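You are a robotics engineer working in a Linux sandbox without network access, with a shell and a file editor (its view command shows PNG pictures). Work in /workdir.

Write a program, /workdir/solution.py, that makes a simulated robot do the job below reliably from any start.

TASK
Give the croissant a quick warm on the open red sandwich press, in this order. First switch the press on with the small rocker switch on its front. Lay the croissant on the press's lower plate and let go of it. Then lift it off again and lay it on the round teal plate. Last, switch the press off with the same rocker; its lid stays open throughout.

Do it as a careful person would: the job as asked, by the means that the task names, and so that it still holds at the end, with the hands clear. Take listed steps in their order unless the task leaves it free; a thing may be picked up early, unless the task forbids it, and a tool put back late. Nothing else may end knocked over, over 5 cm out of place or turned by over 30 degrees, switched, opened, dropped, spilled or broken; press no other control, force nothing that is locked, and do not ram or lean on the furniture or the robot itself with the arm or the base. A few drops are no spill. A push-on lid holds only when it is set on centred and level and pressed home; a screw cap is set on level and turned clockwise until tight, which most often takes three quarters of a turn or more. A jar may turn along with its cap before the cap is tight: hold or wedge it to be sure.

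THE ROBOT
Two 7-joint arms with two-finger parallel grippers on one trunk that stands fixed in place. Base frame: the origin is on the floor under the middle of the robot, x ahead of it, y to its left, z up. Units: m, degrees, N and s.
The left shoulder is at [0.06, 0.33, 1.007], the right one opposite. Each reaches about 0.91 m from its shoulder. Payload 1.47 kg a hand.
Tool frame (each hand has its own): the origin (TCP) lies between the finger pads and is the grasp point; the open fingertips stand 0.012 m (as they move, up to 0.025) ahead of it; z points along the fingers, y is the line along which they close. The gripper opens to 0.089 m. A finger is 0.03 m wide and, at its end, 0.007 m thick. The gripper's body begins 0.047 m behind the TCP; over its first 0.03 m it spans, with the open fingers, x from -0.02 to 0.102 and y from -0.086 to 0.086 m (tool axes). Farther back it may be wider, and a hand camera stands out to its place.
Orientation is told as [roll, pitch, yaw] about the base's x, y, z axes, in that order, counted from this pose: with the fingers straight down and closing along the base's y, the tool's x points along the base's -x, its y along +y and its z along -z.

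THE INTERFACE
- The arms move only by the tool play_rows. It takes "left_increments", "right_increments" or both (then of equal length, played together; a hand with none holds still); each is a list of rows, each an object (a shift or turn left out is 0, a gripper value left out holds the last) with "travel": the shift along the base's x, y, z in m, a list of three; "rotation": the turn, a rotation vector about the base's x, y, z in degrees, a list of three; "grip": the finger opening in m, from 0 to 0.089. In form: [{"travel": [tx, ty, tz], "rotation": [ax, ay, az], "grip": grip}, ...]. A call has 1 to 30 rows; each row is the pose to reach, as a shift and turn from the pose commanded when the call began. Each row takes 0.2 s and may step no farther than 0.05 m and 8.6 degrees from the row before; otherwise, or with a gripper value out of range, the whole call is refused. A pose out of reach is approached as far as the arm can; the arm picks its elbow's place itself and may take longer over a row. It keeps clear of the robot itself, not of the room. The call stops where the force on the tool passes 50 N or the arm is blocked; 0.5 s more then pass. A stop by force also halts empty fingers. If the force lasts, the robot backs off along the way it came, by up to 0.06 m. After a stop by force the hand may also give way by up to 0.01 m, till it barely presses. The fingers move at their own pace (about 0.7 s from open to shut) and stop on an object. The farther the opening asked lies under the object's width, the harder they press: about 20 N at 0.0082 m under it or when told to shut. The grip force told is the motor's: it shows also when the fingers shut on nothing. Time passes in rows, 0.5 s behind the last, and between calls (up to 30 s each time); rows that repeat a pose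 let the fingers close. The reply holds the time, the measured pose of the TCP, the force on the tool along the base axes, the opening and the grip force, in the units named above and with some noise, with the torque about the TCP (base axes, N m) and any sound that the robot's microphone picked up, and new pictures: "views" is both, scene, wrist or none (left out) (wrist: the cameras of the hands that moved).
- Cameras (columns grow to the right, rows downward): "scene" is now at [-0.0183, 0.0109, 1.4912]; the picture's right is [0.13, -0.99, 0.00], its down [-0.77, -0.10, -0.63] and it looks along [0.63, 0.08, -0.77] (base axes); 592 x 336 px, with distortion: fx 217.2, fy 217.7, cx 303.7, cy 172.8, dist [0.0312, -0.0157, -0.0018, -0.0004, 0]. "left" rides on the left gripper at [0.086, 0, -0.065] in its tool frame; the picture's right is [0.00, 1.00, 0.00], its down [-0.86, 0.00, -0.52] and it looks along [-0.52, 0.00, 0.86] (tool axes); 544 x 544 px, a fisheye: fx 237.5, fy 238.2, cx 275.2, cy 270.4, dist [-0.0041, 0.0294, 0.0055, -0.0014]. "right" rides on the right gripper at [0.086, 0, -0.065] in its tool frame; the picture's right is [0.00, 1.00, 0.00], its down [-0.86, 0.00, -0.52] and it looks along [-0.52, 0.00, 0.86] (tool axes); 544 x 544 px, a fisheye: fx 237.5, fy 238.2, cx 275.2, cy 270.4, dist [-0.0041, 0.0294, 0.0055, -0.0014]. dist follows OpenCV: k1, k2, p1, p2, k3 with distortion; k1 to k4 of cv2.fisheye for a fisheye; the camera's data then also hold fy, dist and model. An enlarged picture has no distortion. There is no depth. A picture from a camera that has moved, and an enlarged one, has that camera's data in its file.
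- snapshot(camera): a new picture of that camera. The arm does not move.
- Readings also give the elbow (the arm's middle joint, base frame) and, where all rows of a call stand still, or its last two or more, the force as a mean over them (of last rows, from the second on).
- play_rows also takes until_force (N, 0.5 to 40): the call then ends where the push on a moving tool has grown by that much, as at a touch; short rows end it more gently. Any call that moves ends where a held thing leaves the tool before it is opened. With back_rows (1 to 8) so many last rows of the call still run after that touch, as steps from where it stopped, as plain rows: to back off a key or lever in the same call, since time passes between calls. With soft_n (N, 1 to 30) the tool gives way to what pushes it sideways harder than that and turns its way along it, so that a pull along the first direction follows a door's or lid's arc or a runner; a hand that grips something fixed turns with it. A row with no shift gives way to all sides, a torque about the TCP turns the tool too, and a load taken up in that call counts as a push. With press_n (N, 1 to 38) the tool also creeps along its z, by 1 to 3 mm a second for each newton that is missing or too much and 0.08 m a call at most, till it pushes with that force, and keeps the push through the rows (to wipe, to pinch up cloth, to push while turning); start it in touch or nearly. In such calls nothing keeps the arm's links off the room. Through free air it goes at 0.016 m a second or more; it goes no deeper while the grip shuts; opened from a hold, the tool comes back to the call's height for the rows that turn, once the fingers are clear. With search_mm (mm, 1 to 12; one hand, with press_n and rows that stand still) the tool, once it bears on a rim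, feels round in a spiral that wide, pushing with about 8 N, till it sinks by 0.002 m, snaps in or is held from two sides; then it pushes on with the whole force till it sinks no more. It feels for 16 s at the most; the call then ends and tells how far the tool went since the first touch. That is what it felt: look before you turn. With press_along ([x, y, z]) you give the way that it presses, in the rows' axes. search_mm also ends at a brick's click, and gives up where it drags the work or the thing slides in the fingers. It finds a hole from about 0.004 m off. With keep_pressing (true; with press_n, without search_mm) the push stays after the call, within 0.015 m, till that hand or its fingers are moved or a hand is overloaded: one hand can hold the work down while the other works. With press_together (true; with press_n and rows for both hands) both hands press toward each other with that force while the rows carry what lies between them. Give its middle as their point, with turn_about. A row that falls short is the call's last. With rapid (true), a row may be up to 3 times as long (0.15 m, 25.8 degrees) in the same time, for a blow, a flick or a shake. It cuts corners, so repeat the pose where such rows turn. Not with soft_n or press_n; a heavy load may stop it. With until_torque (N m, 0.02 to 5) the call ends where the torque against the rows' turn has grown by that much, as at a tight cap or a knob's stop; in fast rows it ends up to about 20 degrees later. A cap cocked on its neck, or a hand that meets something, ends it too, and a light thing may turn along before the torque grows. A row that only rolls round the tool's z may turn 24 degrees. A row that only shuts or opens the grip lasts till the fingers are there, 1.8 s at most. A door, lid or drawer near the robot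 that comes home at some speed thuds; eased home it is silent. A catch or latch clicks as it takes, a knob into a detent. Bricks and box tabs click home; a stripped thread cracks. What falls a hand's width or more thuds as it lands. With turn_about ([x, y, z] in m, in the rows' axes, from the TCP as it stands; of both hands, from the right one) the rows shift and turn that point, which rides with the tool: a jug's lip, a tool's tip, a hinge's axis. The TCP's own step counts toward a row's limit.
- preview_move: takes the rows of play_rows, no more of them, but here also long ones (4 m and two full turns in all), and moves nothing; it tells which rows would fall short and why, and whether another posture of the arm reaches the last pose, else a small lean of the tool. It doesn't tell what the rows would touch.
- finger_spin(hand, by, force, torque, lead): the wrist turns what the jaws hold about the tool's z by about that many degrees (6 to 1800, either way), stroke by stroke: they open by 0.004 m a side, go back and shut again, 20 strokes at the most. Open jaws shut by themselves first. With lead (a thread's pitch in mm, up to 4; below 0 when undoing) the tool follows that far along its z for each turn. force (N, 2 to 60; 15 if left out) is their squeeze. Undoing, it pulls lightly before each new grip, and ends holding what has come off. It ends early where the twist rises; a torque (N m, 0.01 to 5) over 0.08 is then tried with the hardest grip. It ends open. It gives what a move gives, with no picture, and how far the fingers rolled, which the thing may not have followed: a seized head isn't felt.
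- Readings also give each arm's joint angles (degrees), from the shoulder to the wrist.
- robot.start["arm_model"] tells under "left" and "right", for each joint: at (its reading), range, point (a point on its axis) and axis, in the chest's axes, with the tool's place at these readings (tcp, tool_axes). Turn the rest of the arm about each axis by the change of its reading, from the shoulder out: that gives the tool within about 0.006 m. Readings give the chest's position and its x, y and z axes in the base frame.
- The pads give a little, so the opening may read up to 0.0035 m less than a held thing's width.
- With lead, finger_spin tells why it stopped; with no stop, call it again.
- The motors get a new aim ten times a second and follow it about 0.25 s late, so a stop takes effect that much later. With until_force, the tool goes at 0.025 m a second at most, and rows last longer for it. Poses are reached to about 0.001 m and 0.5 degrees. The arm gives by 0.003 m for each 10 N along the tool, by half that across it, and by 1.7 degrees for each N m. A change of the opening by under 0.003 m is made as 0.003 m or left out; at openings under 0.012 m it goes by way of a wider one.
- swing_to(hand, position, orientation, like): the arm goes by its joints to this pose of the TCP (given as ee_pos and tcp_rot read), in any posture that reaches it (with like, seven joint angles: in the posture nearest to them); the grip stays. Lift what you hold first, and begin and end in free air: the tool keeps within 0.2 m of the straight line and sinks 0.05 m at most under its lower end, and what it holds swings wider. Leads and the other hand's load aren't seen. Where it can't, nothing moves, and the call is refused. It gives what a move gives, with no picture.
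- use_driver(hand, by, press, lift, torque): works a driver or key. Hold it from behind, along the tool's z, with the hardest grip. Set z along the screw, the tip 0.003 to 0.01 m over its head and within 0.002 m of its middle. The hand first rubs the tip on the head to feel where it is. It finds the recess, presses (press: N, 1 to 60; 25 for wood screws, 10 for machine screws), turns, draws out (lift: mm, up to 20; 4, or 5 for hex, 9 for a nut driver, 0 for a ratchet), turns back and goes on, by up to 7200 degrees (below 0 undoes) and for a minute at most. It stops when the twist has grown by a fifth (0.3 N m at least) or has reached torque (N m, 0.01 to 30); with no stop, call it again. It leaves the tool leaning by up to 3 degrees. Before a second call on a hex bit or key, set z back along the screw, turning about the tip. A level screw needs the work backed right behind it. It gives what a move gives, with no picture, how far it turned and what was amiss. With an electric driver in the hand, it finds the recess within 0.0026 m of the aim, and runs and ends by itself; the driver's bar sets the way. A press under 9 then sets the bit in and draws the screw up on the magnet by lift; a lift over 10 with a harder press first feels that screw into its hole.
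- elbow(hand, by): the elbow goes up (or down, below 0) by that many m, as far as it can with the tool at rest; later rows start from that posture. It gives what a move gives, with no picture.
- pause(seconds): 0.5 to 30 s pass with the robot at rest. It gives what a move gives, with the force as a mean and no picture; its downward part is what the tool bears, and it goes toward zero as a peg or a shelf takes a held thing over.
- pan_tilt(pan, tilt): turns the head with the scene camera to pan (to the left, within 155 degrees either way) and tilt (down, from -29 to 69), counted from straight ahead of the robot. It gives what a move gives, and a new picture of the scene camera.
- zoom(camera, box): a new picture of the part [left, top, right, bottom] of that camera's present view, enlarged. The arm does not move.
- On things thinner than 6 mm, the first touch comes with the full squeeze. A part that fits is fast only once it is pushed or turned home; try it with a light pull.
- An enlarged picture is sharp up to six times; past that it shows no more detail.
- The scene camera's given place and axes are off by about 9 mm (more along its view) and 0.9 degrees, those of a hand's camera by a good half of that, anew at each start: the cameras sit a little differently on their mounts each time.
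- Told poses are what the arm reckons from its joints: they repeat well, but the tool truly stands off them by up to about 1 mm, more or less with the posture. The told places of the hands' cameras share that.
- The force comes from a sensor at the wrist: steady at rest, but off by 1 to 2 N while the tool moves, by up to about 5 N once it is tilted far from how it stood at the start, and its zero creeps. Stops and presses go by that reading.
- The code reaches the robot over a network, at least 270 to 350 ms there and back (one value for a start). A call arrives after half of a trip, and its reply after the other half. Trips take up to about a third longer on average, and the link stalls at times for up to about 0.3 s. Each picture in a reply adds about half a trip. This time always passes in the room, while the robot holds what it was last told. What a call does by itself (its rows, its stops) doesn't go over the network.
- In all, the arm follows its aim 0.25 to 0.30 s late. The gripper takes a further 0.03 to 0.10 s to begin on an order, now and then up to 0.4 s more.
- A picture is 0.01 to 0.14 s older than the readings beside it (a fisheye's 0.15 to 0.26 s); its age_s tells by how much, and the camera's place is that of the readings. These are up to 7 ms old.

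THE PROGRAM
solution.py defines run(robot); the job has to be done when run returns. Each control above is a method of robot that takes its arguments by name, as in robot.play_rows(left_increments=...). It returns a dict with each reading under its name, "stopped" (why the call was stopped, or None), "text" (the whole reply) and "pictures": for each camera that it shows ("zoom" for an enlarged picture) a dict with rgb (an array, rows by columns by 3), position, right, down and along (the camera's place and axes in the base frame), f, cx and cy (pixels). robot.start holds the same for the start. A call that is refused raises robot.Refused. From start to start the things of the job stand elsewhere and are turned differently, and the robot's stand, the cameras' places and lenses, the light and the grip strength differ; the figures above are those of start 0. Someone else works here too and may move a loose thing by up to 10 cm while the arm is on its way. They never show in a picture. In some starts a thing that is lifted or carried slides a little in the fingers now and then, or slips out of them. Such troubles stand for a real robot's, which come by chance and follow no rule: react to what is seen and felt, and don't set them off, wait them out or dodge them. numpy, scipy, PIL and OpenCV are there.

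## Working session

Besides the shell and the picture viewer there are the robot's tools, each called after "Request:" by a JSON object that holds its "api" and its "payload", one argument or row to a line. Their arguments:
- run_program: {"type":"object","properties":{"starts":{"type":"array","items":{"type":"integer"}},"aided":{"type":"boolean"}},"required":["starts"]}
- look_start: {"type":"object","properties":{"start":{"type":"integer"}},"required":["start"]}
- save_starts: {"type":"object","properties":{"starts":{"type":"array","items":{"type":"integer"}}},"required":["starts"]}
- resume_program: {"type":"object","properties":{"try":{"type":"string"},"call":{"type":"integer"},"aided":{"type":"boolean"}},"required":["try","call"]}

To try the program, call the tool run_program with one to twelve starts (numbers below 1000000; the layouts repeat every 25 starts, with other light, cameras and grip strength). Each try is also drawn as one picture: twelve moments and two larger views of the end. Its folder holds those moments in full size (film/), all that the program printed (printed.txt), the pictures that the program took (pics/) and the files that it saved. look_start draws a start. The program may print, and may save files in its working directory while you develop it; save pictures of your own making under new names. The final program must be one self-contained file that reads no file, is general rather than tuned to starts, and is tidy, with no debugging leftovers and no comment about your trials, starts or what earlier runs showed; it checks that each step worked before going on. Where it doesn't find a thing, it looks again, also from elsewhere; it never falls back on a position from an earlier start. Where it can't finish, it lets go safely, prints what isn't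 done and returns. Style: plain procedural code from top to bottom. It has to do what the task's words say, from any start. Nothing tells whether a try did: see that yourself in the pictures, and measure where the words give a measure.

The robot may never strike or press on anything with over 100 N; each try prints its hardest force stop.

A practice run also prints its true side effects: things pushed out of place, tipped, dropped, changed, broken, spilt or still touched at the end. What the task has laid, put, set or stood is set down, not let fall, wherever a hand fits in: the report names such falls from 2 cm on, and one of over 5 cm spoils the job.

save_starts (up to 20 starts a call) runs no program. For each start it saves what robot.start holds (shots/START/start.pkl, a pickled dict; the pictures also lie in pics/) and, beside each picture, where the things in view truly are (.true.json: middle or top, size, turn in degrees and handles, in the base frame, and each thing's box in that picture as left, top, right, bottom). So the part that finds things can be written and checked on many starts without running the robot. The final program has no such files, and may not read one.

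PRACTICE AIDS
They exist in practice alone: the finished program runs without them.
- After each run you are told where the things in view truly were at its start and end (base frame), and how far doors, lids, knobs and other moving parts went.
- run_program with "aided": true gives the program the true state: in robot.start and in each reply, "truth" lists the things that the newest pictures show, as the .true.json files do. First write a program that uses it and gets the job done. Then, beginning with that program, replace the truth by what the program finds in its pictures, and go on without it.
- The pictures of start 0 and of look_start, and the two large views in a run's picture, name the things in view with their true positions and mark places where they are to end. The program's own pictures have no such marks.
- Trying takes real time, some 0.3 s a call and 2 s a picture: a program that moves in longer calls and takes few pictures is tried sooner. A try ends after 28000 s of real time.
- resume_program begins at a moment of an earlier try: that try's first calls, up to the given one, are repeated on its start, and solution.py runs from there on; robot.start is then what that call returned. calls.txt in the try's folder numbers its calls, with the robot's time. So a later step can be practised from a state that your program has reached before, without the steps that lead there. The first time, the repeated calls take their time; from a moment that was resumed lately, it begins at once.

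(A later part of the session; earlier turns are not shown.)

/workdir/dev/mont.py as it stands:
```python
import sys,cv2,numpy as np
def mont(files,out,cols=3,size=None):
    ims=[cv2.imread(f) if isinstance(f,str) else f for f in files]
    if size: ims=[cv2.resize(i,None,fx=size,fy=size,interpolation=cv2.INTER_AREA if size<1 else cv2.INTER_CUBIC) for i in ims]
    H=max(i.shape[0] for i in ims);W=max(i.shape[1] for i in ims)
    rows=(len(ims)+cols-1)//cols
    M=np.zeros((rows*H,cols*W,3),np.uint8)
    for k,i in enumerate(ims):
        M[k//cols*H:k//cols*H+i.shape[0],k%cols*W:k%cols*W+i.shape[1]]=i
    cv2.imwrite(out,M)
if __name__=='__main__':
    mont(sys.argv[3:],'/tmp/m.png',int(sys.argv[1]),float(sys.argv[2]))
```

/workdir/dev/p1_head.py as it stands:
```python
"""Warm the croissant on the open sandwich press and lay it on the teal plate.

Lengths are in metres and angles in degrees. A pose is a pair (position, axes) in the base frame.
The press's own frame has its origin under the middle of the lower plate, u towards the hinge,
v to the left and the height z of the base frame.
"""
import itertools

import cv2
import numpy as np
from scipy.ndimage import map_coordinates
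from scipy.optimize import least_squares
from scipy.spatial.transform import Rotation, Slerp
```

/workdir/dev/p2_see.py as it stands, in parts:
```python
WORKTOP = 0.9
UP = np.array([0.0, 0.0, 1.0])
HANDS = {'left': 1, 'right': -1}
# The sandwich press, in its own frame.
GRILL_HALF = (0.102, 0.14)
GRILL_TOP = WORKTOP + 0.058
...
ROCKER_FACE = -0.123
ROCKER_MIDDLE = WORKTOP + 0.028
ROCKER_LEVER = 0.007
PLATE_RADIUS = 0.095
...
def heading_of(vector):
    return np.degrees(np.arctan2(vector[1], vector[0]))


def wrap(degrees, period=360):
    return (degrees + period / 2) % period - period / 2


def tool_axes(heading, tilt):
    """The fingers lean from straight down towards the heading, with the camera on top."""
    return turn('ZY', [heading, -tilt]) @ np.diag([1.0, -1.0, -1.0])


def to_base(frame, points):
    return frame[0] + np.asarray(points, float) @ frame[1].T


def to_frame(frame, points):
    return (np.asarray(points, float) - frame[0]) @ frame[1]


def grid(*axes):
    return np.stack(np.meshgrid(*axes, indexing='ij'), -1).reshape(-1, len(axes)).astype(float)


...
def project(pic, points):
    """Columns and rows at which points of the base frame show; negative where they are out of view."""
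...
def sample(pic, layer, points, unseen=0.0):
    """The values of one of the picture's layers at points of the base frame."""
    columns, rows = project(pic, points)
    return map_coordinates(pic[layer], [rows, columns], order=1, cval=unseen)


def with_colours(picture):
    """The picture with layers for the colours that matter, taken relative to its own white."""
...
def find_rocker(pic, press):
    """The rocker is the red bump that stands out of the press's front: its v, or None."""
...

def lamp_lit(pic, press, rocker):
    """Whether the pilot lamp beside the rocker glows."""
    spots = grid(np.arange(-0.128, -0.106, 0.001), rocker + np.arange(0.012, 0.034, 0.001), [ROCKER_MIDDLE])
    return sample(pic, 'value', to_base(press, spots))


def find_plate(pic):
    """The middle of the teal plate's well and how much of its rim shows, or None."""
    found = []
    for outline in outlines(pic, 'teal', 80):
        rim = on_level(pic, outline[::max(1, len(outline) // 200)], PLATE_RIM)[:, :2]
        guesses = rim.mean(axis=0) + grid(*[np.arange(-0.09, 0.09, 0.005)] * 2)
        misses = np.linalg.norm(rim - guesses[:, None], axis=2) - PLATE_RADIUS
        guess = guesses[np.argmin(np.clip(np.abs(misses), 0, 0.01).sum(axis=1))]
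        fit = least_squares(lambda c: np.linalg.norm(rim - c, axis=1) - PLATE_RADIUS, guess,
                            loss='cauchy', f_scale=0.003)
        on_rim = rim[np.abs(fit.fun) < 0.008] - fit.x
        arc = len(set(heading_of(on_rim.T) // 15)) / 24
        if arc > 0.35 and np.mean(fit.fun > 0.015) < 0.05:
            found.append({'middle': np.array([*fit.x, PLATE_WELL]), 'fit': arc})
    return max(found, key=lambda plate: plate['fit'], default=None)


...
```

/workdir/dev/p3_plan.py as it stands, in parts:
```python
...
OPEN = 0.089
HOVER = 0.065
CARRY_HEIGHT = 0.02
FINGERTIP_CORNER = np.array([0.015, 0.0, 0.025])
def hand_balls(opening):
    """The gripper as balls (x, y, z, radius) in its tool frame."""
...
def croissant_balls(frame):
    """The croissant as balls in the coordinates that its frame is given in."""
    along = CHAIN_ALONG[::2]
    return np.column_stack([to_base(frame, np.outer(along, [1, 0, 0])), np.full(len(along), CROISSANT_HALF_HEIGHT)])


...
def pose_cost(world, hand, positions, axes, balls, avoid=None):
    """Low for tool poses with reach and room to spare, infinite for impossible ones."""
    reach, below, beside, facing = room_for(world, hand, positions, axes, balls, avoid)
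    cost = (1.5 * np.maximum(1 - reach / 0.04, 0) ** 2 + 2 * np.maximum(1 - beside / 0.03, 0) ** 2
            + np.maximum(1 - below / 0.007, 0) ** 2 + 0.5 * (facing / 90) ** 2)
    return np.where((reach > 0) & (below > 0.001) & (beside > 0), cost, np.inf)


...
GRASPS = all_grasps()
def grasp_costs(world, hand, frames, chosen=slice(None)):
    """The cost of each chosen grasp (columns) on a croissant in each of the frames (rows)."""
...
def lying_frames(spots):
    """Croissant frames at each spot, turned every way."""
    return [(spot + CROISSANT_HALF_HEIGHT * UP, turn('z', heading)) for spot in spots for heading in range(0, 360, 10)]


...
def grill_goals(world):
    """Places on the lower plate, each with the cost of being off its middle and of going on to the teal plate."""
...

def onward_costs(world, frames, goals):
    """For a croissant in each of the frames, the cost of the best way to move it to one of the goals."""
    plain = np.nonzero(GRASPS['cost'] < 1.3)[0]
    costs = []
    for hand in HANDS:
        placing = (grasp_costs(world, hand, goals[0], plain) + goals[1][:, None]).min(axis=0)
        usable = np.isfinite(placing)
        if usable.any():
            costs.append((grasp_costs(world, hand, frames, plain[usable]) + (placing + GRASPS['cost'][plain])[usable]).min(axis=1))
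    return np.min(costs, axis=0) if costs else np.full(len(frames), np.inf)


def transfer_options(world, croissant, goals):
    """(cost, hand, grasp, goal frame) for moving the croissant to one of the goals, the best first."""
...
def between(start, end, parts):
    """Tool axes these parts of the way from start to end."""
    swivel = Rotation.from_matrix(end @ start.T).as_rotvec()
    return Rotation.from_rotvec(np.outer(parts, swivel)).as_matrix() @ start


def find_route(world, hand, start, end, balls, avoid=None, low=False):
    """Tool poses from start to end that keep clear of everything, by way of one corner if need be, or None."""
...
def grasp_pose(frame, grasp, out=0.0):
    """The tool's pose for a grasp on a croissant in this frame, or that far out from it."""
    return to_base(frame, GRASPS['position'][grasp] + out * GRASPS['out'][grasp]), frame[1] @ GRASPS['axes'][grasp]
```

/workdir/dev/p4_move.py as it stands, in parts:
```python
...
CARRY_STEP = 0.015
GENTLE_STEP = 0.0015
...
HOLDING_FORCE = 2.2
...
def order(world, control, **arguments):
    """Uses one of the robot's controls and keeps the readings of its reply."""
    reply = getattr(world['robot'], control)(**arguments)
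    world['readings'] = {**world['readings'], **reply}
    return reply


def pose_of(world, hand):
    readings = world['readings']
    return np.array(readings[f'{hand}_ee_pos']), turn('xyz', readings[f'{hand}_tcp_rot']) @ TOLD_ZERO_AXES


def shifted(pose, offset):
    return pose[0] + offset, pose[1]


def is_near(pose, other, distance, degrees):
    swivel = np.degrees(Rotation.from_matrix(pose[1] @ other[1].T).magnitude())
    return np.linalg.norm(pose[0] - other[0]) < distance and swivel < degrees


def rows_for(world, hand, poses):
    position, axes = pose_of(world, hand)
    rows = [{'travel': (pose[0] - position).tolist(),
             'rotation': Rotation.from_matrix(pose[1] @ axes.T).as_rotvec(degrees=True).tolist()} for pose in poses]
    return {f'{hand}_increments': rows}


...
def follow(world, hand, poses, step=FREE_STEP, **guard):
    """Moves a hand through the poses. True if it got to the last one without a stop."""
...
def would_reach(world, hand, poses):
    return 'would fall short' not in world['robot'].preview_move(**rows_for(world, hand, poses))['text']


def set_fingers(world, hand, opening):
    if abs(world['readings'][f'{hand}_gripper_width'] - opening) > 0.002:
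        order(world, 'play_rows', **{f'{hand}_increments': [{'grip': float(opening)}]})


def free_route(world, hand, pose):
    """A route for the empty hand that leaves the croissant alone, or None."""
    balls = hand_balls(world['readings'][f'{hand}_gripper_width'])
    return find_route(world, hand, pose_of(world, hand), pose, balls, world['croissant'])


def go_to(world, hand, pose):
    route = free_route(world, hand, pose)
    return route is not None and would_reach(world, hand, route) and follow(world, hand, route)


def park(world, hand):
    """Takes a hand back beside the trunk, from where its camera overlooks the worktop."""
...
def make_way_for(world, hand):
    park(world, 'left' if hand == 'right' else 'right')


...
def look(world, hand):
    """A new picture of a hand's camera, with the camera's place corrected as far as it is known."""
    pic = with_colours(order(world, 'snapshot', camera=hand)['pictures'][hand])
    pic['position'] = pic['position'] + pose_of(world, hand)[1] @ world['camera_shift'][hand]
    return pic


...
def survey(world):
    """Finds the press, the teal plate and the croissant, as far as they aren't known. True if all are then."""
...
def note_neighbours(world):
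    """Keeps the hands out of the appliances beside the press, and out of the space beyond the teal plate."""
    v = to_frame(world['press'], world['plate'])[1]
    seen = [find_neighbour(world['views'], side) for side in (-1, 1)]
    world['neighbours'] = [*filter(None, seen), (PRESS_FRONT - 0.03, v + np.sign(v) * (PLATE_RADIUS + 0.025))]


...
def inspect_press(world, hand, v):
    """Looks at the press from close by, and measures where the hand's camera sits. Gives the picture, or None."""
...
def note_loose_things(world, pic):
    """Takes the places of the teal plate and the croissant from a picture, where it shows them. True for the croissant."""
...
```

```bash
cd /workdir/dev && cat > p5_job.py <<'EOF'


# ---------------------------------------------------------------- moving the croissant

def carrying_route(world, hand, start, end, grasp):
    """A low route for the hand with the croissant in it, or None."""
    pose = GRASPS['position'][grasp], GRASPS['axes'][grasp]
    balls = np.vstack([hand_balls(0.06), croissant_balls((to_frame(pose, np.zeros(3)), pose[1].T))])
    return find_route(world, hand, start, end, balls, low=True)


def choose_transfer(world, goals):
    """The best (hand, grasp, goal frame) that the arm can carry out from where it is, or None."""
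    for _, hand, grasp, goal in transfer_options(world, world['croissant'], goals)[:25]:
        make_way_for(world, hand)
        set_fingers(world, hand, OPEN)
        taking, placing = grasp_pose(world['croissant'], grasp), grasp_pose(goal, grasp)
        approach = free_route(world, hand, grasp_pose(world['croissant'], grasp, HOVER))
        carry = carrying_route(world, hand, shifted(taking, CARRY_HEIGHT * UP), shifted(placing, CARRY_HEIGHT * UP), grasp)
        if approach and carry and would_reach(world, hand, [*approach[1::2], taking, *carry[1::2], placing,
                                                            grasp_pose(goal, grasp, HOVER)]):
            return hand, grasp, goal
    return None


def back_off(world, hand, grasp):
    """Opens the fingers and draws them out along the way that this grasp comes in."""
    set_fingers(world, hand, OPEN)
    pose = pose_of(world, hand)
    out = pose[1] @ GRASPS['axes'][grasp].T @ GRASPS['out'][grasp]
    follow(world, hand, [shifted(pose, HOVER * out)], 0.008)


def find_again(world, hand):
    """Looks for the croissant with this hand's camera, and if that fails with all cameras."""
    if note_loose_things(world, look(world, hand)):
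        return True
    make_way_for(world, hand)
    park(world, hand)
    world['croissant'] = None
    return survey(world)


def reach_round(world, hand, grasp):
    """Lowers the open fingers round the croissant by stages, and after each checks that it still lies in between."""
    for out, distance, degrees in ((0.04, 0.03, 20), (0.02, 0.01, 12), (0.0, 0.008, 12), (None, 0.008, 12)):
        expected = world['croissant']
        if not note_loose_things(world, look(world, hand)) or not is_near(world['croissant'], expected, distance, degrees):
            return False
        if out is None:
            return True
        if not np.isfinite(grasp_costs(world, hand, [world['croissant']], [grasp])[0, 0]):
            return False
        pose = grasp_pose(world['croissant'], grasp, out)
        if not follow(world, hand, [pose], GENTLE_STEP if out < 0.03 else 0.004, until_force=2.5):
            return False


def squeeze(world, hand):
    """Closes the fingers little by little till they hold softly. False if nothing is between them."""
    opening = min(world['readings'][f'{hand}_gripper_width'], 0.078)
    while world['readings'][f'{hand}_gripper_force'] < HOLDING_FORCE:
        opening -= 0.003
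        if opening < 0.035:
            return False
        set_fingers(world, hand, opening)
    return True


def is_holding(world, hand):
    return world['readings'][f'{hand}_gripper_force'] > 0.7


def carry_to(world, hand, grasp, goal):
    """Carries the croissant to just over the goal. False if it doesn't get there in the fingers."""
    end = shifted(grasp_pose(goal, grasp), CARRY_HEIGHT * UP)
    route = carrying_route(world, hand, pose_of(world, hand), end, grasp)
    return route is not None and follow(world, hand, route, CARRY_STEP) and is_holding(world, hand)


def set_down(world, hand, grasp, goal):
    """Lowers the croissant till the surface takes its weight. False if it was lost on the way."""
    end = shifted(grasp_pose(goal, grasp), -0.003 * UP)
    for force in (1.5, 3):
        follow(world, hand, [end], GENTLE_STEP, until_force=force)
        if pose_of(world, hand)[0][2] < end[0][2] + 0.012:
            break
    return is_holding(world, hand)


def transfer(world, goals_of):
    """One go at moving the croissant to the best of some goals. True if it was set down there from the fingers."""
    choice = choose_transfer(world, goals_of(world)) or choose_transfer(world, worktop_goals(world, goals_of(world)))
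    if choice is None:
        return False
    hand, grasp, goal = choice
    laid = False
    if go_to(world, hand, grasp_pose(world['croissant'], grasp, HOVER)):
        start = pose_of(world, hand)
        if not (reach_round(world, hand, grasp) and squeeze(world, hand)):
            set_fingers(world, hand, OPEN)
            follow(world, hand, [start], 0.008)
        else:
            lifted = follow(world, hand, [shifted(pose_of(world, hand), CARRY_HEIGHT * UP)], 0.005)
            if lifted and is_holding(world, hand) and carry_to(world, hand, grasp, goal):
                laid = set_down(world, hand, grasp, goal)
            back_off(world, hand, grasp)
    return find_again(world, hand) and laid


def on_grill(world):
    u, v, _ = to_frame(world['press'], world['croissant'][0])
    return abs(u) < GRILL_HALF[0] - 0.035 and abs(v) < GRILL_HALF[1] - 0.045


def on_plate(world):
    return np.linalg.norm((world['croissant'][0] - world['plate'])[:2]) < 0.025


def lay_croissant(world, goals_of, is_there):
    """Moves the croissant till it is seen to lie at its goal, set down there by the fingers."""
    for _ in range(8):
        if transfer(world, goals_of) and is_there(world):
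            return True
        if world['croissant'] is None:
            break
    return False


# ---------------------------------------------------------------- the rocker switch

def pushing_pose(world, tilt, u, v, z):
    """The pose of a shut hand whose leading fingertip corner is at this point of the press's frame."""
    axes = world['press'][1] @ tool_axes(0, tilt)
    return to_base(world['press'], [u, v, z]) - axes @ FINGERTIP_CORNER, axes


def choose_push(world, height):
    """The hand and the tilt with the most room in front of the rocker, or None."""
    options = []
    for hand, tilt in itertools.product(HANDS, (15, 20, 25, 30, 35)):
        poses = [pushing_pose(world, tilt, ROCKER_FACE - 0.008, world['rocker'], height + rise) for rise in (0, 0.03, 0.07)]
        costs = pose_cost(world, hand, *map(np.array, zip(*poses)), hand_balls(0), world['croissant'])
        options.append((costs.max() + 0.1 * abs(tilt - 25) / 5, hand, tilt))
    cost, hand, tilt = min(options)
    return (hand, tilt) if np.isfinite(cost) else None


def push_rocker(world, hand, tilt, v, z, force):
    """Pushes the rocker at one spot with the shut fingertips. True if it clicked."""
    before = ROCKER_FACE - 0.008
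    above = pushing_pose(world, tilt, before, v, z + 0.07)
    set_fingers(world, hand, 0)
    if not go_to(world, hand, above):
        return False
    heard = ''
    if follow(world, hand, [pushing_pose(world, tilt, before, v, z)], 0.003, until_force=3):
        depths = [*np.arange(0.001, 0.0225, 0.001), 0.017, 0.012]
        poses = [pushing_pose(world, tilt, before + depth, v, z) for depth in depths]
        heard = order(world, 'play_rows', **rows_for(world, hand, poses), until_force=force, back_rows=2)['text']
        follow(world, hand, [pushing_pose(world, tilt, before, v, z)], 0.005)
    follow(world, hand, [above], 0.01)
    return 'click' in heard


def switch_press(world, on):
    """Pushes the rocker's lower half for on or its upper half for off, till the pilot lamp agrees."""
    height = ROCKER_MIDDLE + (-ROCKER_LEVER if on else ROCKER_LEVER)
    for force, aside, higher in ((6, 0, 0), (10, 0, 0), (15, 0.003, 0.002), (15, -0.003, -0.002), (25, 0, 0), (38, 0, 0)):
        choice = choose_push(world, height)
        if choice is None:
            transfer(world, lambda now: worktop_goals(now, grill_goals(now)))
            continue
        hand, tilt = choice
        pic = inspect_press(world, hand, world['rocker'] + 0.02)
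        rocker = pic and find_rocker(pic, world['press'])
        if rocker is not None:
            world['rocker'] = rocker
        if choose_push(world, height) is None:
            continue
        push_rocker(world, hand, tilt, world['rocker'] + aside, height + higher, force)
        pic = inspect_press(world, hand, world['rocker'] + 0.02)
        if pic and lamp_lit(pic, world['press'], world['rocker']) == on:
            return True
    return False


# ---------------------------------------------------------------- the job

def get_bearings(world):
    """Finds the things of the job from afar, then the press's exact place and its rocker from close by."""
    if not survey(world):
        return False
    note_neighbours(world)
    for hand, v in (('left', 0.12), ('right', -0.09), ('left', -0.06), ('right', 0.06)):
        if world['rocker'] is None or abs(v) > 0.06:
            pic = inspect_press(world, hand, v)
            rocker = pic and find_rocker(pic, world['press'])
            world['rocker'] = world['rocker'] if rocker is None else rocker
    note_neighbours(world)
    return world['rocker'] is not None


def run(robot):
    world = {'robot': robot, 'readings': robot.start, 'camera_shift': {hand: np.zeros(3) for hand in HANDS},
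             'press': None, 'rocker': None, 'plate': None, 'croissant': None, 'neighbours': [], 'views': [], 'inspected': set()}
    ok = get_bearings(world) and switch_press(world, True) and lay_croissant(world, grill_goals, on_grill)
    if ok:
        order(world, 'pause', seconds=3)
        ok = lay_croissant(world, plate_goals, on_plate) and switch_press(world, False)
    for hand in HANDS:
        park(world, hand)
    print('done' if ok else 'not done')
EOF
python3 - <<'EOF'
s=open('/workdir/dev/p3_plan.py').read()
s=s.replace('''def onward_costs(''','''def worktop_goals(world, goals):
    """Places on the worktop in front of the press, each with the cost of going on to one of the goals."""
    spots = to_base(world['press'], grid([-0.24], [-0.28, 0.0, 0.08], [WORKTOP]))
    frames = lying_frames([spot for spot in spots if np.linalg.norm(spot - world['plate']) > PLATE_RADIUS + 0.075])
    return frames, onward_costs(world, frames, goals)


def onward_costs(''')
open('/workdir/dev/p3_plan.py','w').write(s)
s=open('/workdir/dev/p2_see.py').read()
s=s.replace("    return sample(pic, 'value', to_base(press, spots))","    return np.percentile(sample(pic, 'value', to_base(press, spots)), 93) > 0.85")
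open('/workdir/dev/p2_see.py','w').write(s)
EOF
cat > d_wrap.py <<'EOF'


# ======== development wrapper (not part of the final program)
import pickle, time, traceback, types
LOG = open('log.txt', 'w')
DATA = []
TRUTH = {}
DEPTH = [0]
W = [None]
def log(*a):
    print('  ' * DEPTH[0] + ' '.join(str(x) for x in a), file=LOG); LOG.flush()
def brief(x):
    if isinstance(x, dict):
        if 'rgb' in x: return 'pic'
        if 'robot' in x: return ''
        return '{' + ' '.join(f'{k}:{brief(v)}' for k, v in x.items()) + '}'
    if isinstance(x, tuple) and len(x) == 2 and getattr(x[1], 'shape', 0) == (3, 3):
        e = Rotation.from_matrix(x[1]).as_euler('ZYX', degrees=True)
        return f'<{np.round(x[0], 4).tolist()} {np.round(e).astype(int).tolist()}>'
    if isinstance(x, (list, tuple)):
        return f'[{len(x)}..{brief(x[-1])}]' if len(x) > 4 else '(' + ','.join(brief(v) for v in x) + ')'
    if isinstance(x, np.ndarray): return str(np.round(x, 4).tolist()) if x.size < 5 else 'arr'
    if isinstance(x, float): return f'{x:.4g}'
    if callable(x): return x.__name__
    return str(x)
def traced(name, quiet=False):
    f = globals()[name]
    def g(*a, **k):
        if a and isinstance(a[0], dict) and 'robot' in a[0]: W[0] = a[0]
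        if not quiet: log(name, *[brief(x) for x in a], *[f'{q}={brief(v)}' for q, v in k.items()])
        DEPTH[0] += 1
        t0 = time.process_time()
        try: r = f(*a, **k)
        finally: DEPTH[0] -= 1
        extra = ''
        if name == 'find_croissant' and r and 'croissant' in TRUTH:
            c = TRUTH['croissant']; extra = f"ERR {((r['frame'][0] - c['centre']) * 1000).round(1).tolist()} {wrap(heading_of(r['frame'][1][:, 0]) - c['yaw'], 180):.1f}"
        if name == 'find_plate' and r and 'teal plate' in TRUTH:
            extra = f"ERR {((r['middle'] - TRUTH['teal plate']['centre'])[:2] * 1000).round(1).tolist()}"
        if name == 'find_press' and r and 'second sandwich press plate' in TRUTH:
            extra = f"ERR {((r['frame'][0] - TRUTH['second sandwich press plate']['top'])[:2] * 1000).round(1).tolist()}"
        if name == 'choose_transfer' and r:
            extra = str(grid([0, 180], [0, 15, 25, 35, 42, 49, 55], [-27, -20, -10, 0, 10, 20, 27], [-20, -10, 0, 10, 20])[r[1]])
        log(('' if quiet else '=> ') + name, brief(r), extra, f'({time.process_time() - t0:.1f}s)' if time.process_time() - t0 > 1.5 else '')
        return r
    g.__name__ = name
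    globals()[name] = g
for _n in 'survey inspect_press choose_transfer reach_round squeeze carry_to set_down transfer lay_croissant push_rocker switch_press back_off find_again'.split():
    if _n in globals(): traced(_n)
for _n in 'find_press find_rocker camera_shift lamp_lit find_plate find_croissant find_neighbour choose_push go_to'.split():
    if _n in globals(): traced(_n, True)
class Proxy:
    def __init__(s, robot): s.r = robot; s.start = robot.start; s.Refused = robot.Refused; s.n = 0; s.last = dict(robot.start)
    def __getattr__(s, name):
        def call(**k):
            s.n += 1
            try: r = getattr(s.r, name)(**k)
            except Exception as e:
                log(f'#{s.n} {name} REFUSED', str(e)[:300]); raise
            s.last.update(r)
            for t in r.get('truth', []): TRUTH[t['name']] = t
            hand = k.get('hand') or ('left' if 'left_increments' in k else 'right' if 'right_increments' in k else None)
            if name == 'preview_move':
                if 'would fall short' in r['text']: log(f'#{s.n} preview', r['text'][:260])
            elif hand:
                p = pose_of({'readings': s.last}, hand)
                heard = [l for l in r['text'].split('\n') if l.startswith('heard')]
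                log(f"#{s.n} t{r['time_s']} {name} {hand} n{len(k.get(hand + '_increments', []))}", brief(p), 'F', r[hand + '_contact_force'], 'w', r[hand + '_gripper_width'], r[hand + '_gripper_force'],
                    'J', [round(j) for j in r[hand + '_joint angles']], ('STOP ' + r['stopped'][:110]) if r['stopped'] else '', *heard)
            for cam, pic in (r.get('pictures') or {}).items():
                log(f'#{s.n} picture {cam}')
                DATA.append({'n': s.n, 'cam': cam, 'pic': pic, 'truth': dict(TRUTH), 'stack': [f.name for f in traceback.extract_stack()],
                             'pose': pose_of({'readings': s.last}, cam) if cam != 'scene' else None, 'width': s.last.get(cam + '_gripper_width'),
                             'world': {q: v for q, v in (W[0] or {}).items() if q not in ('robot', 'readings', 'views')}.copy() | {'camera_shift': dict((W[0] or {}).get('camera_shift', {}))}})
            return r
        return call
_run = run
def run(robot):
    for t in robot.start.get('truth', []): TRUTH[t['name']] = t
    try: _run(Proxy(robot))
    except Exception: log(traceback.format_exc()); raise
    finally: pickle.dump(DATA, open('data.pkl', 'wb'))
EOF
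cat > build.sh <<'EOF'
#!/bin/sh
cd /workdir/dev
if [ "$1" = final ]; then cat p1_head.py p2_see.py p3_plan.py p4_move.py p5_job.py > ../solution.py
else cat p1_head.py p2_see.py p3_plan.py p4_move.py p5_job.py d_wrap.py $2 > ../solution.py; fi
python3 -m py_compile ../solution.py && wc -l ../solution.py
EOF
chmod +x build.sh; ./build.sh
```

```text
1021 ../solution.py
```

Request:
{"api": "run_program", "payload": {
  "starts": [0],
  "aided": true
}}

```text
start 0: the program ran to its end; ended at 185 s after 101 calls; force stops 0; side effects: none; picture: runs/008_start0/film.png
truly, at the start (base frame, m): sandwich press switch middle [0.699, -0.11, 0.928], turned to -7.0 degrees (shut -7.0, open 7.0); croissant middle [0.568, -0.267, 0.927], turned -62.0 degrees; second sandwich press plate top [0.819, 0.0, 0.958], turned -90.0 degrees; teal plate middle [0.695, 0.272, 0.908], turned -5.0 degrees; mini oven door middle [0.697, -0.611, 1.043], turned to -0.0 degrees (shut 0.0, open 88.0); mini oven temperature dial middle [0.683, -0.831, 1.092], turned to -0.0 degrees (shut 0.0, open 270.0); mini oven timer dial middle [0.683, -0.831, 0.994], turned to 0.0 degrees (shut 0.0, open 270.0)
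truly, at the end (base frame, m): sandwich press switch middle [0.699, -0.11, 0.927], turned to 7.0 degrees (shut -7.0, open 7.0); croissant middle [0.568, -0.267, 0.927], turned -62.0 degrees; second sandwich press plate top [0.819, 0.0, 0.958], turned -90.0 degrees; teal plate middle [0.695, 0.272, 0.908], turned -5.0 degrees; toaster browning dial middle [0.671, 0.47, 0.938], turned to 100.0 degrees (shut 0.0, open 250.0); mini oven door middle [0.697, -0.611, 1.043], turned to -0.0 degrees (shut 0.0, open 88.0); toaster cancel button middle [0.675, 0.53, 0.938], slid to -0.0 (shut 0.0, open 0.002)
truly, parts that move: sandwich press switch turns from -7 (shut) to 7 (open) degrees: -7 at the start, -7 to 7 on the way, 7 at the end; mini oven door turns from 0 (shut) to 88 (open) degrees: -0 at the start, -0 to -0 on the way, -0 at the end; mini oven temperature dial turns from 0 (shut) to 270 (open) degrees: -0 at the start, -0 to -0 on the way, -0 at the end; mini oven timer dial turns from 0 (shut) to 270 (open) degrees: 0 at the start, 0 to 0 on the way, 0 at the end; toaster browning dial turns from 0 (shut) to 250 (open) degrees: 100 at the start, 100 to 100 on the way, 100 at the end; toaster cancel button slides from 0 (shut) to 2 (open) mm: -0 at the start, -0 to -0 on the way, -0 at the end; toaster lever slides from 0 (shut) to 76 (open) mm: -0 at the start, -0 to -0 on the way, -0 at the end; sandwich press plate turns from 0 (shut) to 100 (open) degrees: 100 at the start, 100 to 100 on the way, 100 at the end
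not done
```

```bash
cd /workdir/runs/008_start0 && cut -c1-230 log.txt | head -90; wc -l ../../dev/p*.py
```

```text
survey 
  #1 t3.2 swing_to left n0 <[0.3803, 0.4195, 1.2198] [-5, -45, 180]> F [-0.2, -0.1, -0.3] w 0.0888 0.1 J [-8, -56, -11, 136, 8, 58, -24] 
  #2 t7.2 swing_to right n0 <[0.3804, -0.42, 1.2201] [5, -45, 180]> F [0.3, -0.2, -0.4] w 0.0888 0.1 J [4, -59, -16, 136, -4, 58, -15] 
  #3 picture scene
  #4 picture left
  #5 picture right
  find_press {frame:<[0.8107, -0.0111, 0.0] [0, 0, 0]> fit:0.9928825} ERR [-8.3, -11.1] 
  find_press {frame:<[0.8217, 0.0032, -0.0] [-1, 0, 0]> fit:0.996158} ERR [2.7, 3.2] 
  find_press {frame:<[0.8332, 0.0067, -0.0] [0, 0, 0]> fit:0.9725166} ERR [14.2, 6.7] 
  find_plate {middle:[0.6897, 0.2594, 0.909] fit:1} ERR [-5.3, -12.6] 
  find_plate {middle:[0.6981, 0.274, 0.909] fit:1} ERR [3.1, 2.0] 
  find_plate {middle:[0.7069, 0.2874, 0.909] fit:1} ERR [11.9, 15.4] 
  find_croissant {frame:<[0.5637, -0.2798, 0.927] [-58, 0, 0]> fit:0.8696 cost:0.1782} ERR [-4.3, -12.8, -0.0] 4.4 
  find_croissant {frame:<[0.5719, -0.2634, 0.927] [116, 0, 0]> fit:0.9559 cost:0.1813} ERR [3.9, 3.6, -0.0] -2.4 
  find_croissant {frame:<[0.5768, -0.2677, 0.927] [117, 0, 0]> fit:0.9299 cost:0.1451} ERR [8.8, -0.7, -0.0] -0.8 
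=> survey True  
find_neighbour (-0.116,-0.452)  
find_neighbour None  
inspect_press  left 0.12
    #7 t15.3 play_rows left n17 <[0.5827, 0.1247, 1.0401] [0, -40, 180]> F [-0.4, -0.2, 0.1] w 0.0888 0.1 J [-35, -11, 57, 127, -15, 22, 37] 
  go_to True  
  #8 picture left
  camera_shift {shift:[-0.0051, 0.0, 0.0057] fit:0.9304979}  
  find_press {frame:<[0.8181, 0.0064, -0.0] [0, 0, 0]> fit:0.89777505} ERR [-0.9, 6.4] 
  find_plate {middle:[0.694, 0.2722, 0.909] fit:1} ERR [-1.0, 0.2] 
  find_croissant None  
=> inspect_press pic  
find_rocker -0.1047  
inspect_press  right -0.09
    #10 t20.7 play_rows left n17 <[0.3798, 0.4203, 1.2198] [-5, -45, 180]> F [-0.4, 0.0, -0.2] w 0.0888 0.1 J [-8, -56, -11, 136, 8, 58, -24] 
  go_to True  
  #11 t21.8 swing_to left n0 <[0.3799, 0.4202, 1.2197] [-5, -45, 180]> F [-0.1, 0.0, 0.0] w 0.0888 0.1 J [-8, -56, -11, 136, 8, 58, -24] 
    #13 t26.5 play_rows right n18 <[0.578, -0.0832, 1.04] [0, -40, 180]> F [-0.1, 0.6, -0.3] w 0.0888 0.2 J [-18, -4, 47, 122, -34, 29, 55] 
  go_to True  
  #14 picture right
  camera_shift {shift:[-0.0108, -0.0048, 0.0092] fit:0.8856064}  
  find_press {frame:<[0.8177, -0.0058, -0.0] [0, 0, 0]> fit:0.89744914} ERR [-1.3, -5.8] 
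  find_plate {middle:[0.6945, 0.2654, 0.909] fit:1} ERR [-0.5, -6.6] 
  find_croissant {frame:<[0.5689, -0.2633, 0.9269] [118, 0, 0]> fit:0.854 cost:0.2777} ERR [0.9, 3.7, -0.1] -0.1 
=> inspect_press pic  
find_rocker -0.1045  
find_neighbour (-0.116,-0.452)  
find_neighbour None  
switch_press  True
  choose_push (right,25)  
  inspect_press  right -0.0845
      #16 t28.8 play_rows right n1 <[0.5766, -0.0891, 1.0398] [0, -40, 180]> F [-0.2, 0.5, -0.3] w 0.0888 0.0 J [-18, -5, 46, 123, -32, 28, 53] 
    go_to True  
    #17 picture right
    camera_shift {shift:[0.0, 0.0, -0.0003] fit:0.89247143}  
    find_press {frame:<[0.8177, 0.0014, -0.0] [0, 0, 0]> fit:0.8895073} ERR [-1.3, 1.4] 
    find_plate {middle:[0.6943, 0.2658, 0.909] fit:1} ERR [-0.7, -6.2] 
    find_croissant {frame:<[0.5688, -0.2635, 0.927] [117, 0, 0]> fit:0.8416 cost:0.2967} ERR [0.8, 3.5, -0.0] -1.0 
  => inspect_press pic  
  find_rocker -0.112  
  choose_push (right,25)  
  push_rocker  right 25 -0.112 0.921 6
    #18 t31.3 play_rows right n1 <[0.5767, -0.0888, 1.0401] [0, -40, 180]> F [-0.1, 0.7, 0.2] w 0.0 16.3 J [-18, -5, 46, 123, -32, 28, 53] 
      #20 t33.4 play_rows right n4 <[0.6622, -0.1102, 1.0067] [-1, -25, -180]> F [0.0, 0.0, 0.0] w 0.0 15.9 J [-17, 22, 46, 97, -35, 49, 44] 
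    go_to True  
    #21 t39.0 play_rows right n24 <[0.6615, -0.1099, 0.938] [-1, -25, -180]> F [0.3, 0.1, 0.4] w 0.0 16.3 J [-14, 25, 41, 103, -42, 40, 50] 
    #22 t43.9 play_rows right n24 <[0.664, -0.1098, 0.9367] [0, -25, 180]> F [0.2, 0.7, -0.1] w 0.0 15.9 J [-13, 26, 41, 102, -42, 40, 49]  heard: click
    #23 t44.9 play_rows right n1 <[0.6619, -0.1096, 0.9373] [0, -25, 180]> F [0.6, 0.5, 0.1] w 0.0 15.7 J [-13, 26, 41, 102, -41, 40, 50] 
    #24 t47.3 play_rows right n8 <[0.662, -0.11, 1.0082] [0, -25, 180]> F [0.3, 0.5, -0.1] w 0.0 16.6 J [-15, 21, 44, 97, -34, 48, 43] 
  => push_rocker True  
  inspect_press  right -0.092
    #25 t49.2 play_rows right n1 <[0.6624, -0.11, 1.0079] [0, -25, 180]> F [0.1, 0.2, -0.2] w 0.0888 0.0 J [-15, 21, 44, 97, -34, 48, 43] 
      #27 t51.1 play_rows right n4 <[0.5777, -0.0908, 1.039] [-1, -40, -180]> F [0.1, 0.5, -0.3] w 0.0888 0.1 J [-18, -5, 45, 123, -32, 28, 53] 
    go_to True  
    #28 picture right
    camera_shift {shift:[0.0002, 0.001, 0.001] fit:0.8955822}  
    find_press {frame:<[0.818, 0.0006, -0.0] [0, 0, 0]> fit:0.89327776} ERR [-1.0, 0.6] 
    find_plate {middle:[0.6945, 0.2657, 0.909] fit:1} ERR [-0.5, -6.3] 
    find_croissant {frame:<[0.5694, -0.2635, 0.9269] [118, 0, 0]> fit:0.8458 cost:0.3035} ERR [1.4, 3.5, -0.1] -0.4 
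  => inspect_press pic  
  lamp_lit False  
  choose_push (right,25)  
  inspect_press  right -0.092
      #30 t53.3 play_rows right n1 <[0.5769, -0.0897, 1.0405] [0, -40, -180]> F [0.5, 0.2, -0.3] w 0.0888 0.1 J [-18, -5, 45, 124, -32, 27, 52] 
    go_to True  
    #31 picture right
    camera_shift {shift:[-0.0001, -0.0013, -0.0013] fit:0.8913941}  
    find_press {frame:<[0.8174, -0.0056, -0.0] [0, 0, 0]> fit:0.8957492} ERR [-1.6, -5.6] 
    find_plate {middle:[0.6944, 0.2652, 0.909] fit:1} ERR [-0.6, -6.8] 
    find_croissant {frame:<[0.5685, -0.2634, 0.927] [117, 0, 0]> fit:0.8303 cost:0.2999} ERR [0.5, 3.6, -0.0] -1.1 
  => inspect_press pic  
  find_rocker -0.105  
  choose_push (right,25)  
  push_rocker  right 25 -0.105 0.921 10
    #32 t55.8 play_rows right n1 <[0.577, -0.0897, 1.0407] [0, -40, -180]> F [0.5, 0.3, -0.3] w 0.0 16.3 J [-18, -5, 45, 124, -32, 27, 52] 
   14 ../../dev/p1_head.py
  309 ../../dev/p2_see.py
  205 ../../dev/p3_plan.py
  198 ../../dev/p4_move.py
  213 ../../dev/p5_job.py
  939 total
```

```bash
cd /workdir/dev && cat > t_lamp.py <<'EOF'
exec(open('p1_head.py').read()+open('p2_see.py').read())
import pickle,sys
from mont import mont
D={d['n']:d for d in pickle.load(open('../runs/008_start0/data.pkl','rb'))}
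ims=[]
for n in (17,28):
    d=D[n]; pic=with_colours(d['pic']); pic['position']=pic['position']+d['pose'][1]@d['world']['camera_shift'][d['cam']]
    tf=(np.array([0.819,0,0]),np.eye(3))
    u,v=project(pic,np.array([0.699,-0.1,0.928])); u=int(u);v=int(v)
    im=cv2.resize(pic['rgb'][v-30:v+30,u-45:u+45,::-1],None,fx=6,fy=6,interpolation=cv2.INTER_CUBIC); ims.append(im)
    P=grid(np.arange(-0.13,-0.104,0.002),np.arange(-0.07,-0.125,-0.002),[0.928])
    print((sample(pic,'value',to_base(tf,P)).reshape(13,-1)[::-1]*10).astype(int))
    if n==28:
        full=cv2.resize(pic['rgb'][100:330,40:400,::-1],None,fx=3,fy=3,interpolation=cv2.INTER_CUBIC)
        depth,width=GRILL_HALF
        E=np.vstack([grid([-depth], np.linspace(-0.125, 0.125, 12), [GRILL_TOP - 0.009]),grid([depth], [-0.13, -0.115, 0.115, 0.13], [GRILL_TOP - 0.003]),grid(np.linspace(-0.08, 0.09, 6), [-width,width], [GRILL_TOP - 0.005])])
        for a,b in zip(*project(pic,to_base(tf,E))): cv2.circle(full,(int((a+.5-40)*3),int((b+.5-100)*3)),2,(0,255,0),-1)
cv2.imwrite('/tmp/m.png',np.vstack([np.hstack(ims),full]))
EOF
python3 t_lamp.py
```

```text
Traceback (most recent call last):
  File "/workdir/dev/t_lamp.py", line 12, in <module>
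    print((sample(pic,'value',to_base(tf,P)).reshape(13,-1)[::-1]*10).astype(int))
           ~~~~~~~~~~~~~~~~~~~~~~~~~~~~~~~~~~~~~~~~~^^^^^^^
ValueError: cannot reshape array of size 392 into shape (13,newaxis)
```

View /tmp/m.png

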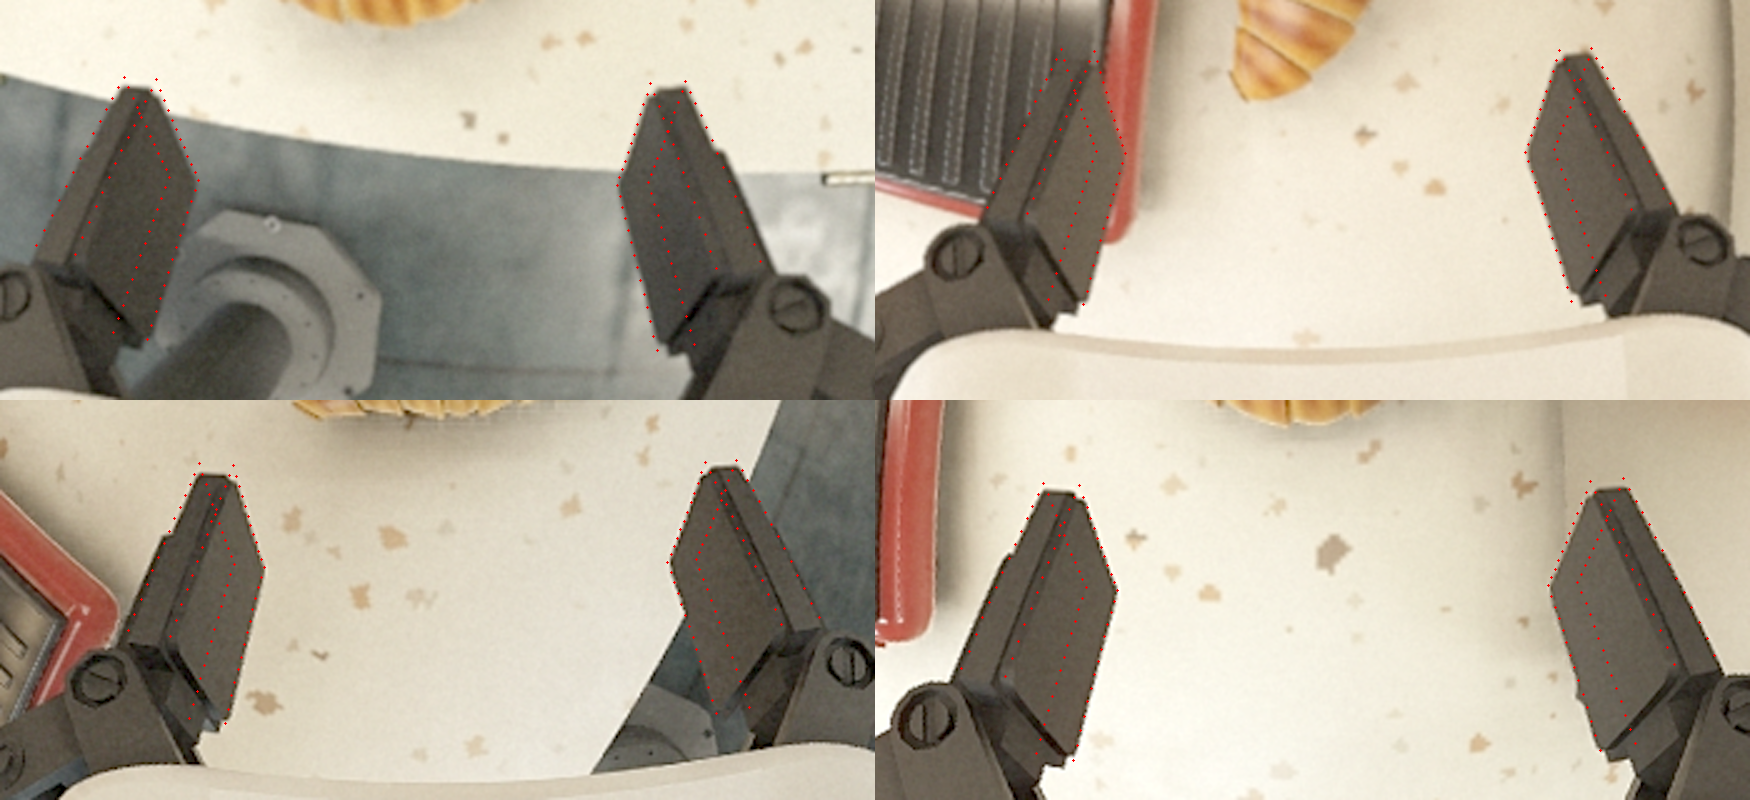

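```bash
cd /workdir/dev && sed -i 's/reshape(13,-1)/reshape(14,-1)/' t_lamp.py && python3 t_lamp.py
```

```text
[[6 6 6 6 6 6 6 6 6 6 6 6 6 6 6 6 6 6 6 6 6 6 6 6 6 6 6 6]
 [6 6 6 6 6 6 6 6 6 6 6 6 6 6 6 6 6 6 6 6 5 5 5 5 6 6 6 6]
 [6 6 6 6 6 6 6 6 6 6 6 6 6 6 6 6 5 5 6 5 5 5 5 5 5 5 5 5]
 [6 6 6 6 6 6 6 6 6 6 6 6 6 6 6 5 5 6 6 6 6 6 6 6 6 5 5 5]
 [6 6 6 6 6 6 6 6 6 6 6 6 6 6 6 5 5 6 6 7 7 7 7 7 6 5 5 5]
 [6 6 6 6 6 6 6 6 6 6 6 6 6 6 5 5 5 6 6 7 7 7 7 7 6 5 5 5]
 [7 7 7 7 7 7 7 7 6 6 6 6 6 6 6 6 6 6 6 6 6 6 7 6 6 6 6 6]
 [6 6 6 6 6 6 6 6 6 6 6 6 6 6 6 6 6 6 6 6 6 6 6 6 6 5 5 6]
 [5 5 5 5 5 5 5 5 5 5 5 5 5 5 5 5 6 6 6 6 6 6 6 6 5 5 5 5]
 [5 5 6 5 5 5 5 5 5 5 5 5 5 5 5 5 6 6 6 6 6 6 6 6 5 5 5 5]
 [5 6 6 6 6 6 6 6 6 6 6 6 6 6 6 6 6 6 6 6 6 6 6 6 5 5 5 6]
 [5 6 6 6 6 6 6 6 6 6 6 6 6 6 6 6 6 6 6 6 6 6 6 6 5 6 6 6]
 [6 6 6 6 6 6 6 6 6 6 6 6 6 6 6 6 6 6 6 6 6 6 6 6 6 6 6 6]
 [7 6 6 6 6 6 6 6 6 6 6 6 6 6 6 6 6 6 6 6 6 6 6 6 6 6 6 6]]
[[ 6  6  6  6  6  6  6  6  6  6  6  6  6  6  6  6  6  6  6  6  6  6  6  6
   6  6  6  6]
 [ 6  6  6  6  6  6  6  6  6  6  6  6  6  6  6  6  6  5  5  5  5  5  5  5
   5  6  6  6]
 [ 6  6  6  6  6  6  6  6  6  6  6  6  6  6  6  5  5  5  5  5  5  5  5  5
   5  5  5  5]
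 [ 6  6  6  6  6  6  6  6  6  6  6  6  6  6  5  5  5  5  5  5  5  5  5  5
   5  5  5  5]
 [ 6  6  6  6  6  6  6  7  7  6  6  6  6  6  5  5  5  6  7  7  7  7  7  7
   6  5  5  5]
 [ 6  6  6  6  6  6  7  9 10  8  6  6  6  6  5  5  5  6  7  7  7  7  7  7
   6  5  5  5]
 [ 6  6  6  6  6  6  8 10 10  8  7  6  6  6  6  6  6  7  7  7  7  7  7  7
   6  6  6  6]
 [ 6  6  6  6  6  6  6  7  7  6  6  6  6  6  6  5  6  7  7  7  7  7  7  7
   6  6  5  5]
 [ 6  6  6  6  6  6  6  6  6  6  6  6  5  5  5  5  6  6  7  7  7  7  7  7
   6  5  5  5]
 [ 5  6  6  6  6  6  6  6  5  6  6  6  5  5  5  5  6  6  6  6  6  6  6  6
   6  6  5  5]
 [ 5  6  6  6  6  6  6  6  6  6  6  6  6  5  5  5  6  6  6  6  6  6  6  6
   6  6  6  6]
 [ 6  6  6  6  6  6  6  6  6  6  6  6  6  6  6  6  6  6  6  6  6  6  6  6
   6  6  6  6]
 [ 6  6  6  6  6  6  6  6  6  6  6  6  6  6  6  6  6  6  6  6  6  6  6  6
   6  6  6  6]
 [ 6  6  6  6  6  6  6  6  6  6  6  6  6  6  6  6  6  6  6  6  6  6  6  6
   6  6  6  7]]
```

View /tmp/m.png

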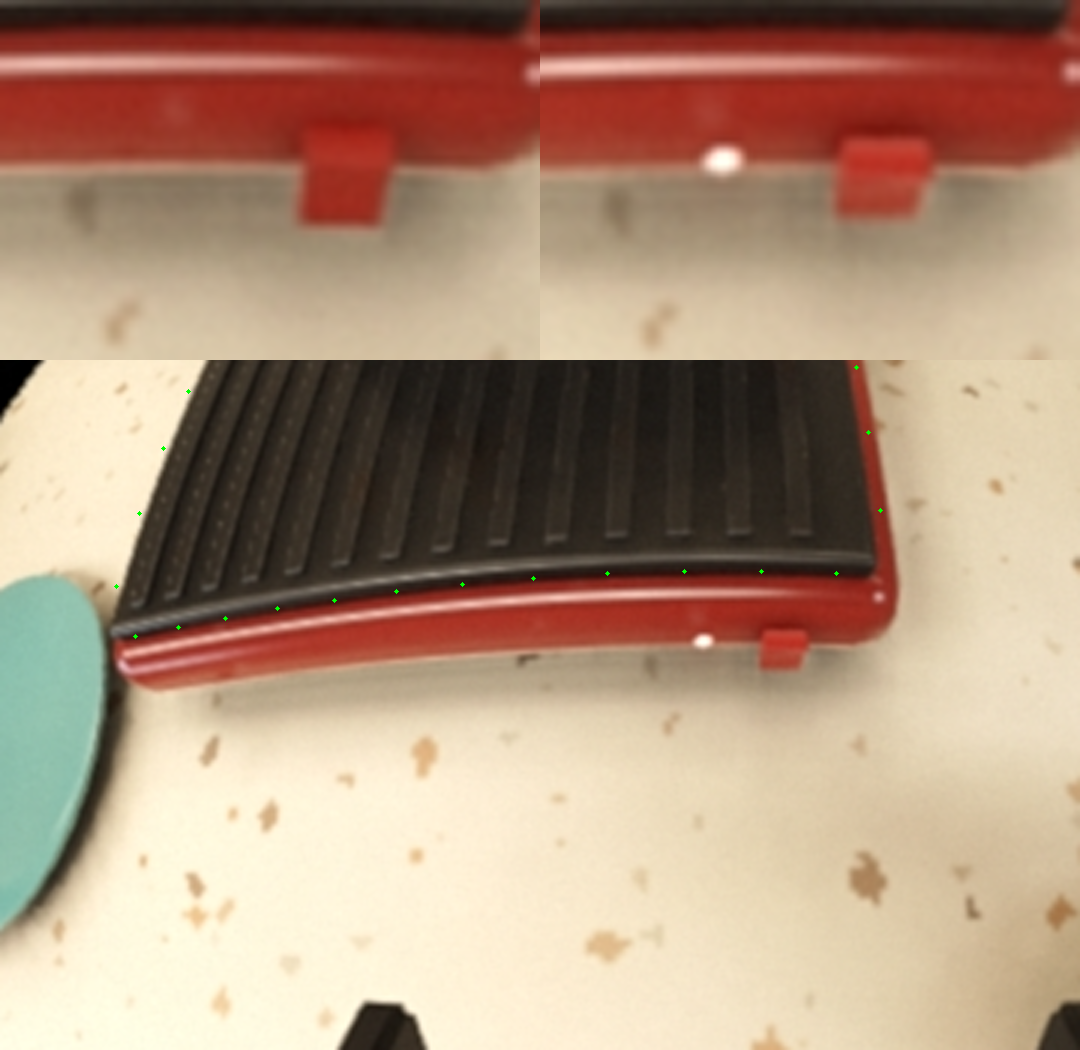

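```bash
cd /workdir/dev && python3 - <<'EOF'
s=open('p2_see.py').read()
a=s.index('def lamp_lit'); b=s.index('def find_plate')
s=s[:a]+'''def lamp_glow(pic, press, rocker):
    """How much brighter the pilot lamp beside the rocker is than what lies left and right of it."""
    spots = grid(np.arange(-0.121, -0.109, 0.001), rocker + np.arange(0.02, 0.03, 0.001), [ROCKER_MIDDLE])
    left, middle, right = (sample(pic, 'value', to_base(press, spots + [0, aside, 0])) for aside in (0.007, 0, -0.007))
    return (middle - np.maximum(left, right)).max()


'''+s[b:]
s=s.replace('GRILL_HALF = (0.102, 0.14)','GRILL_HALF = (0.102, 0.135)')
open('p2_see.py','w').write(s)
s=open('p5_job.py').read()
s=s.replace("lamp_lit(pic, world['press'], world['rocker']) == on","(lamp_glow(pic, world['press'], world['rocker']) > 0.14) == on")
open('p5_job.py','w').write(s)
EOF
sed -i 's/lamp_lit/lamp_glow/' d_wrap.py; ./build.sh
```

```text
1022 ../solution.py
```

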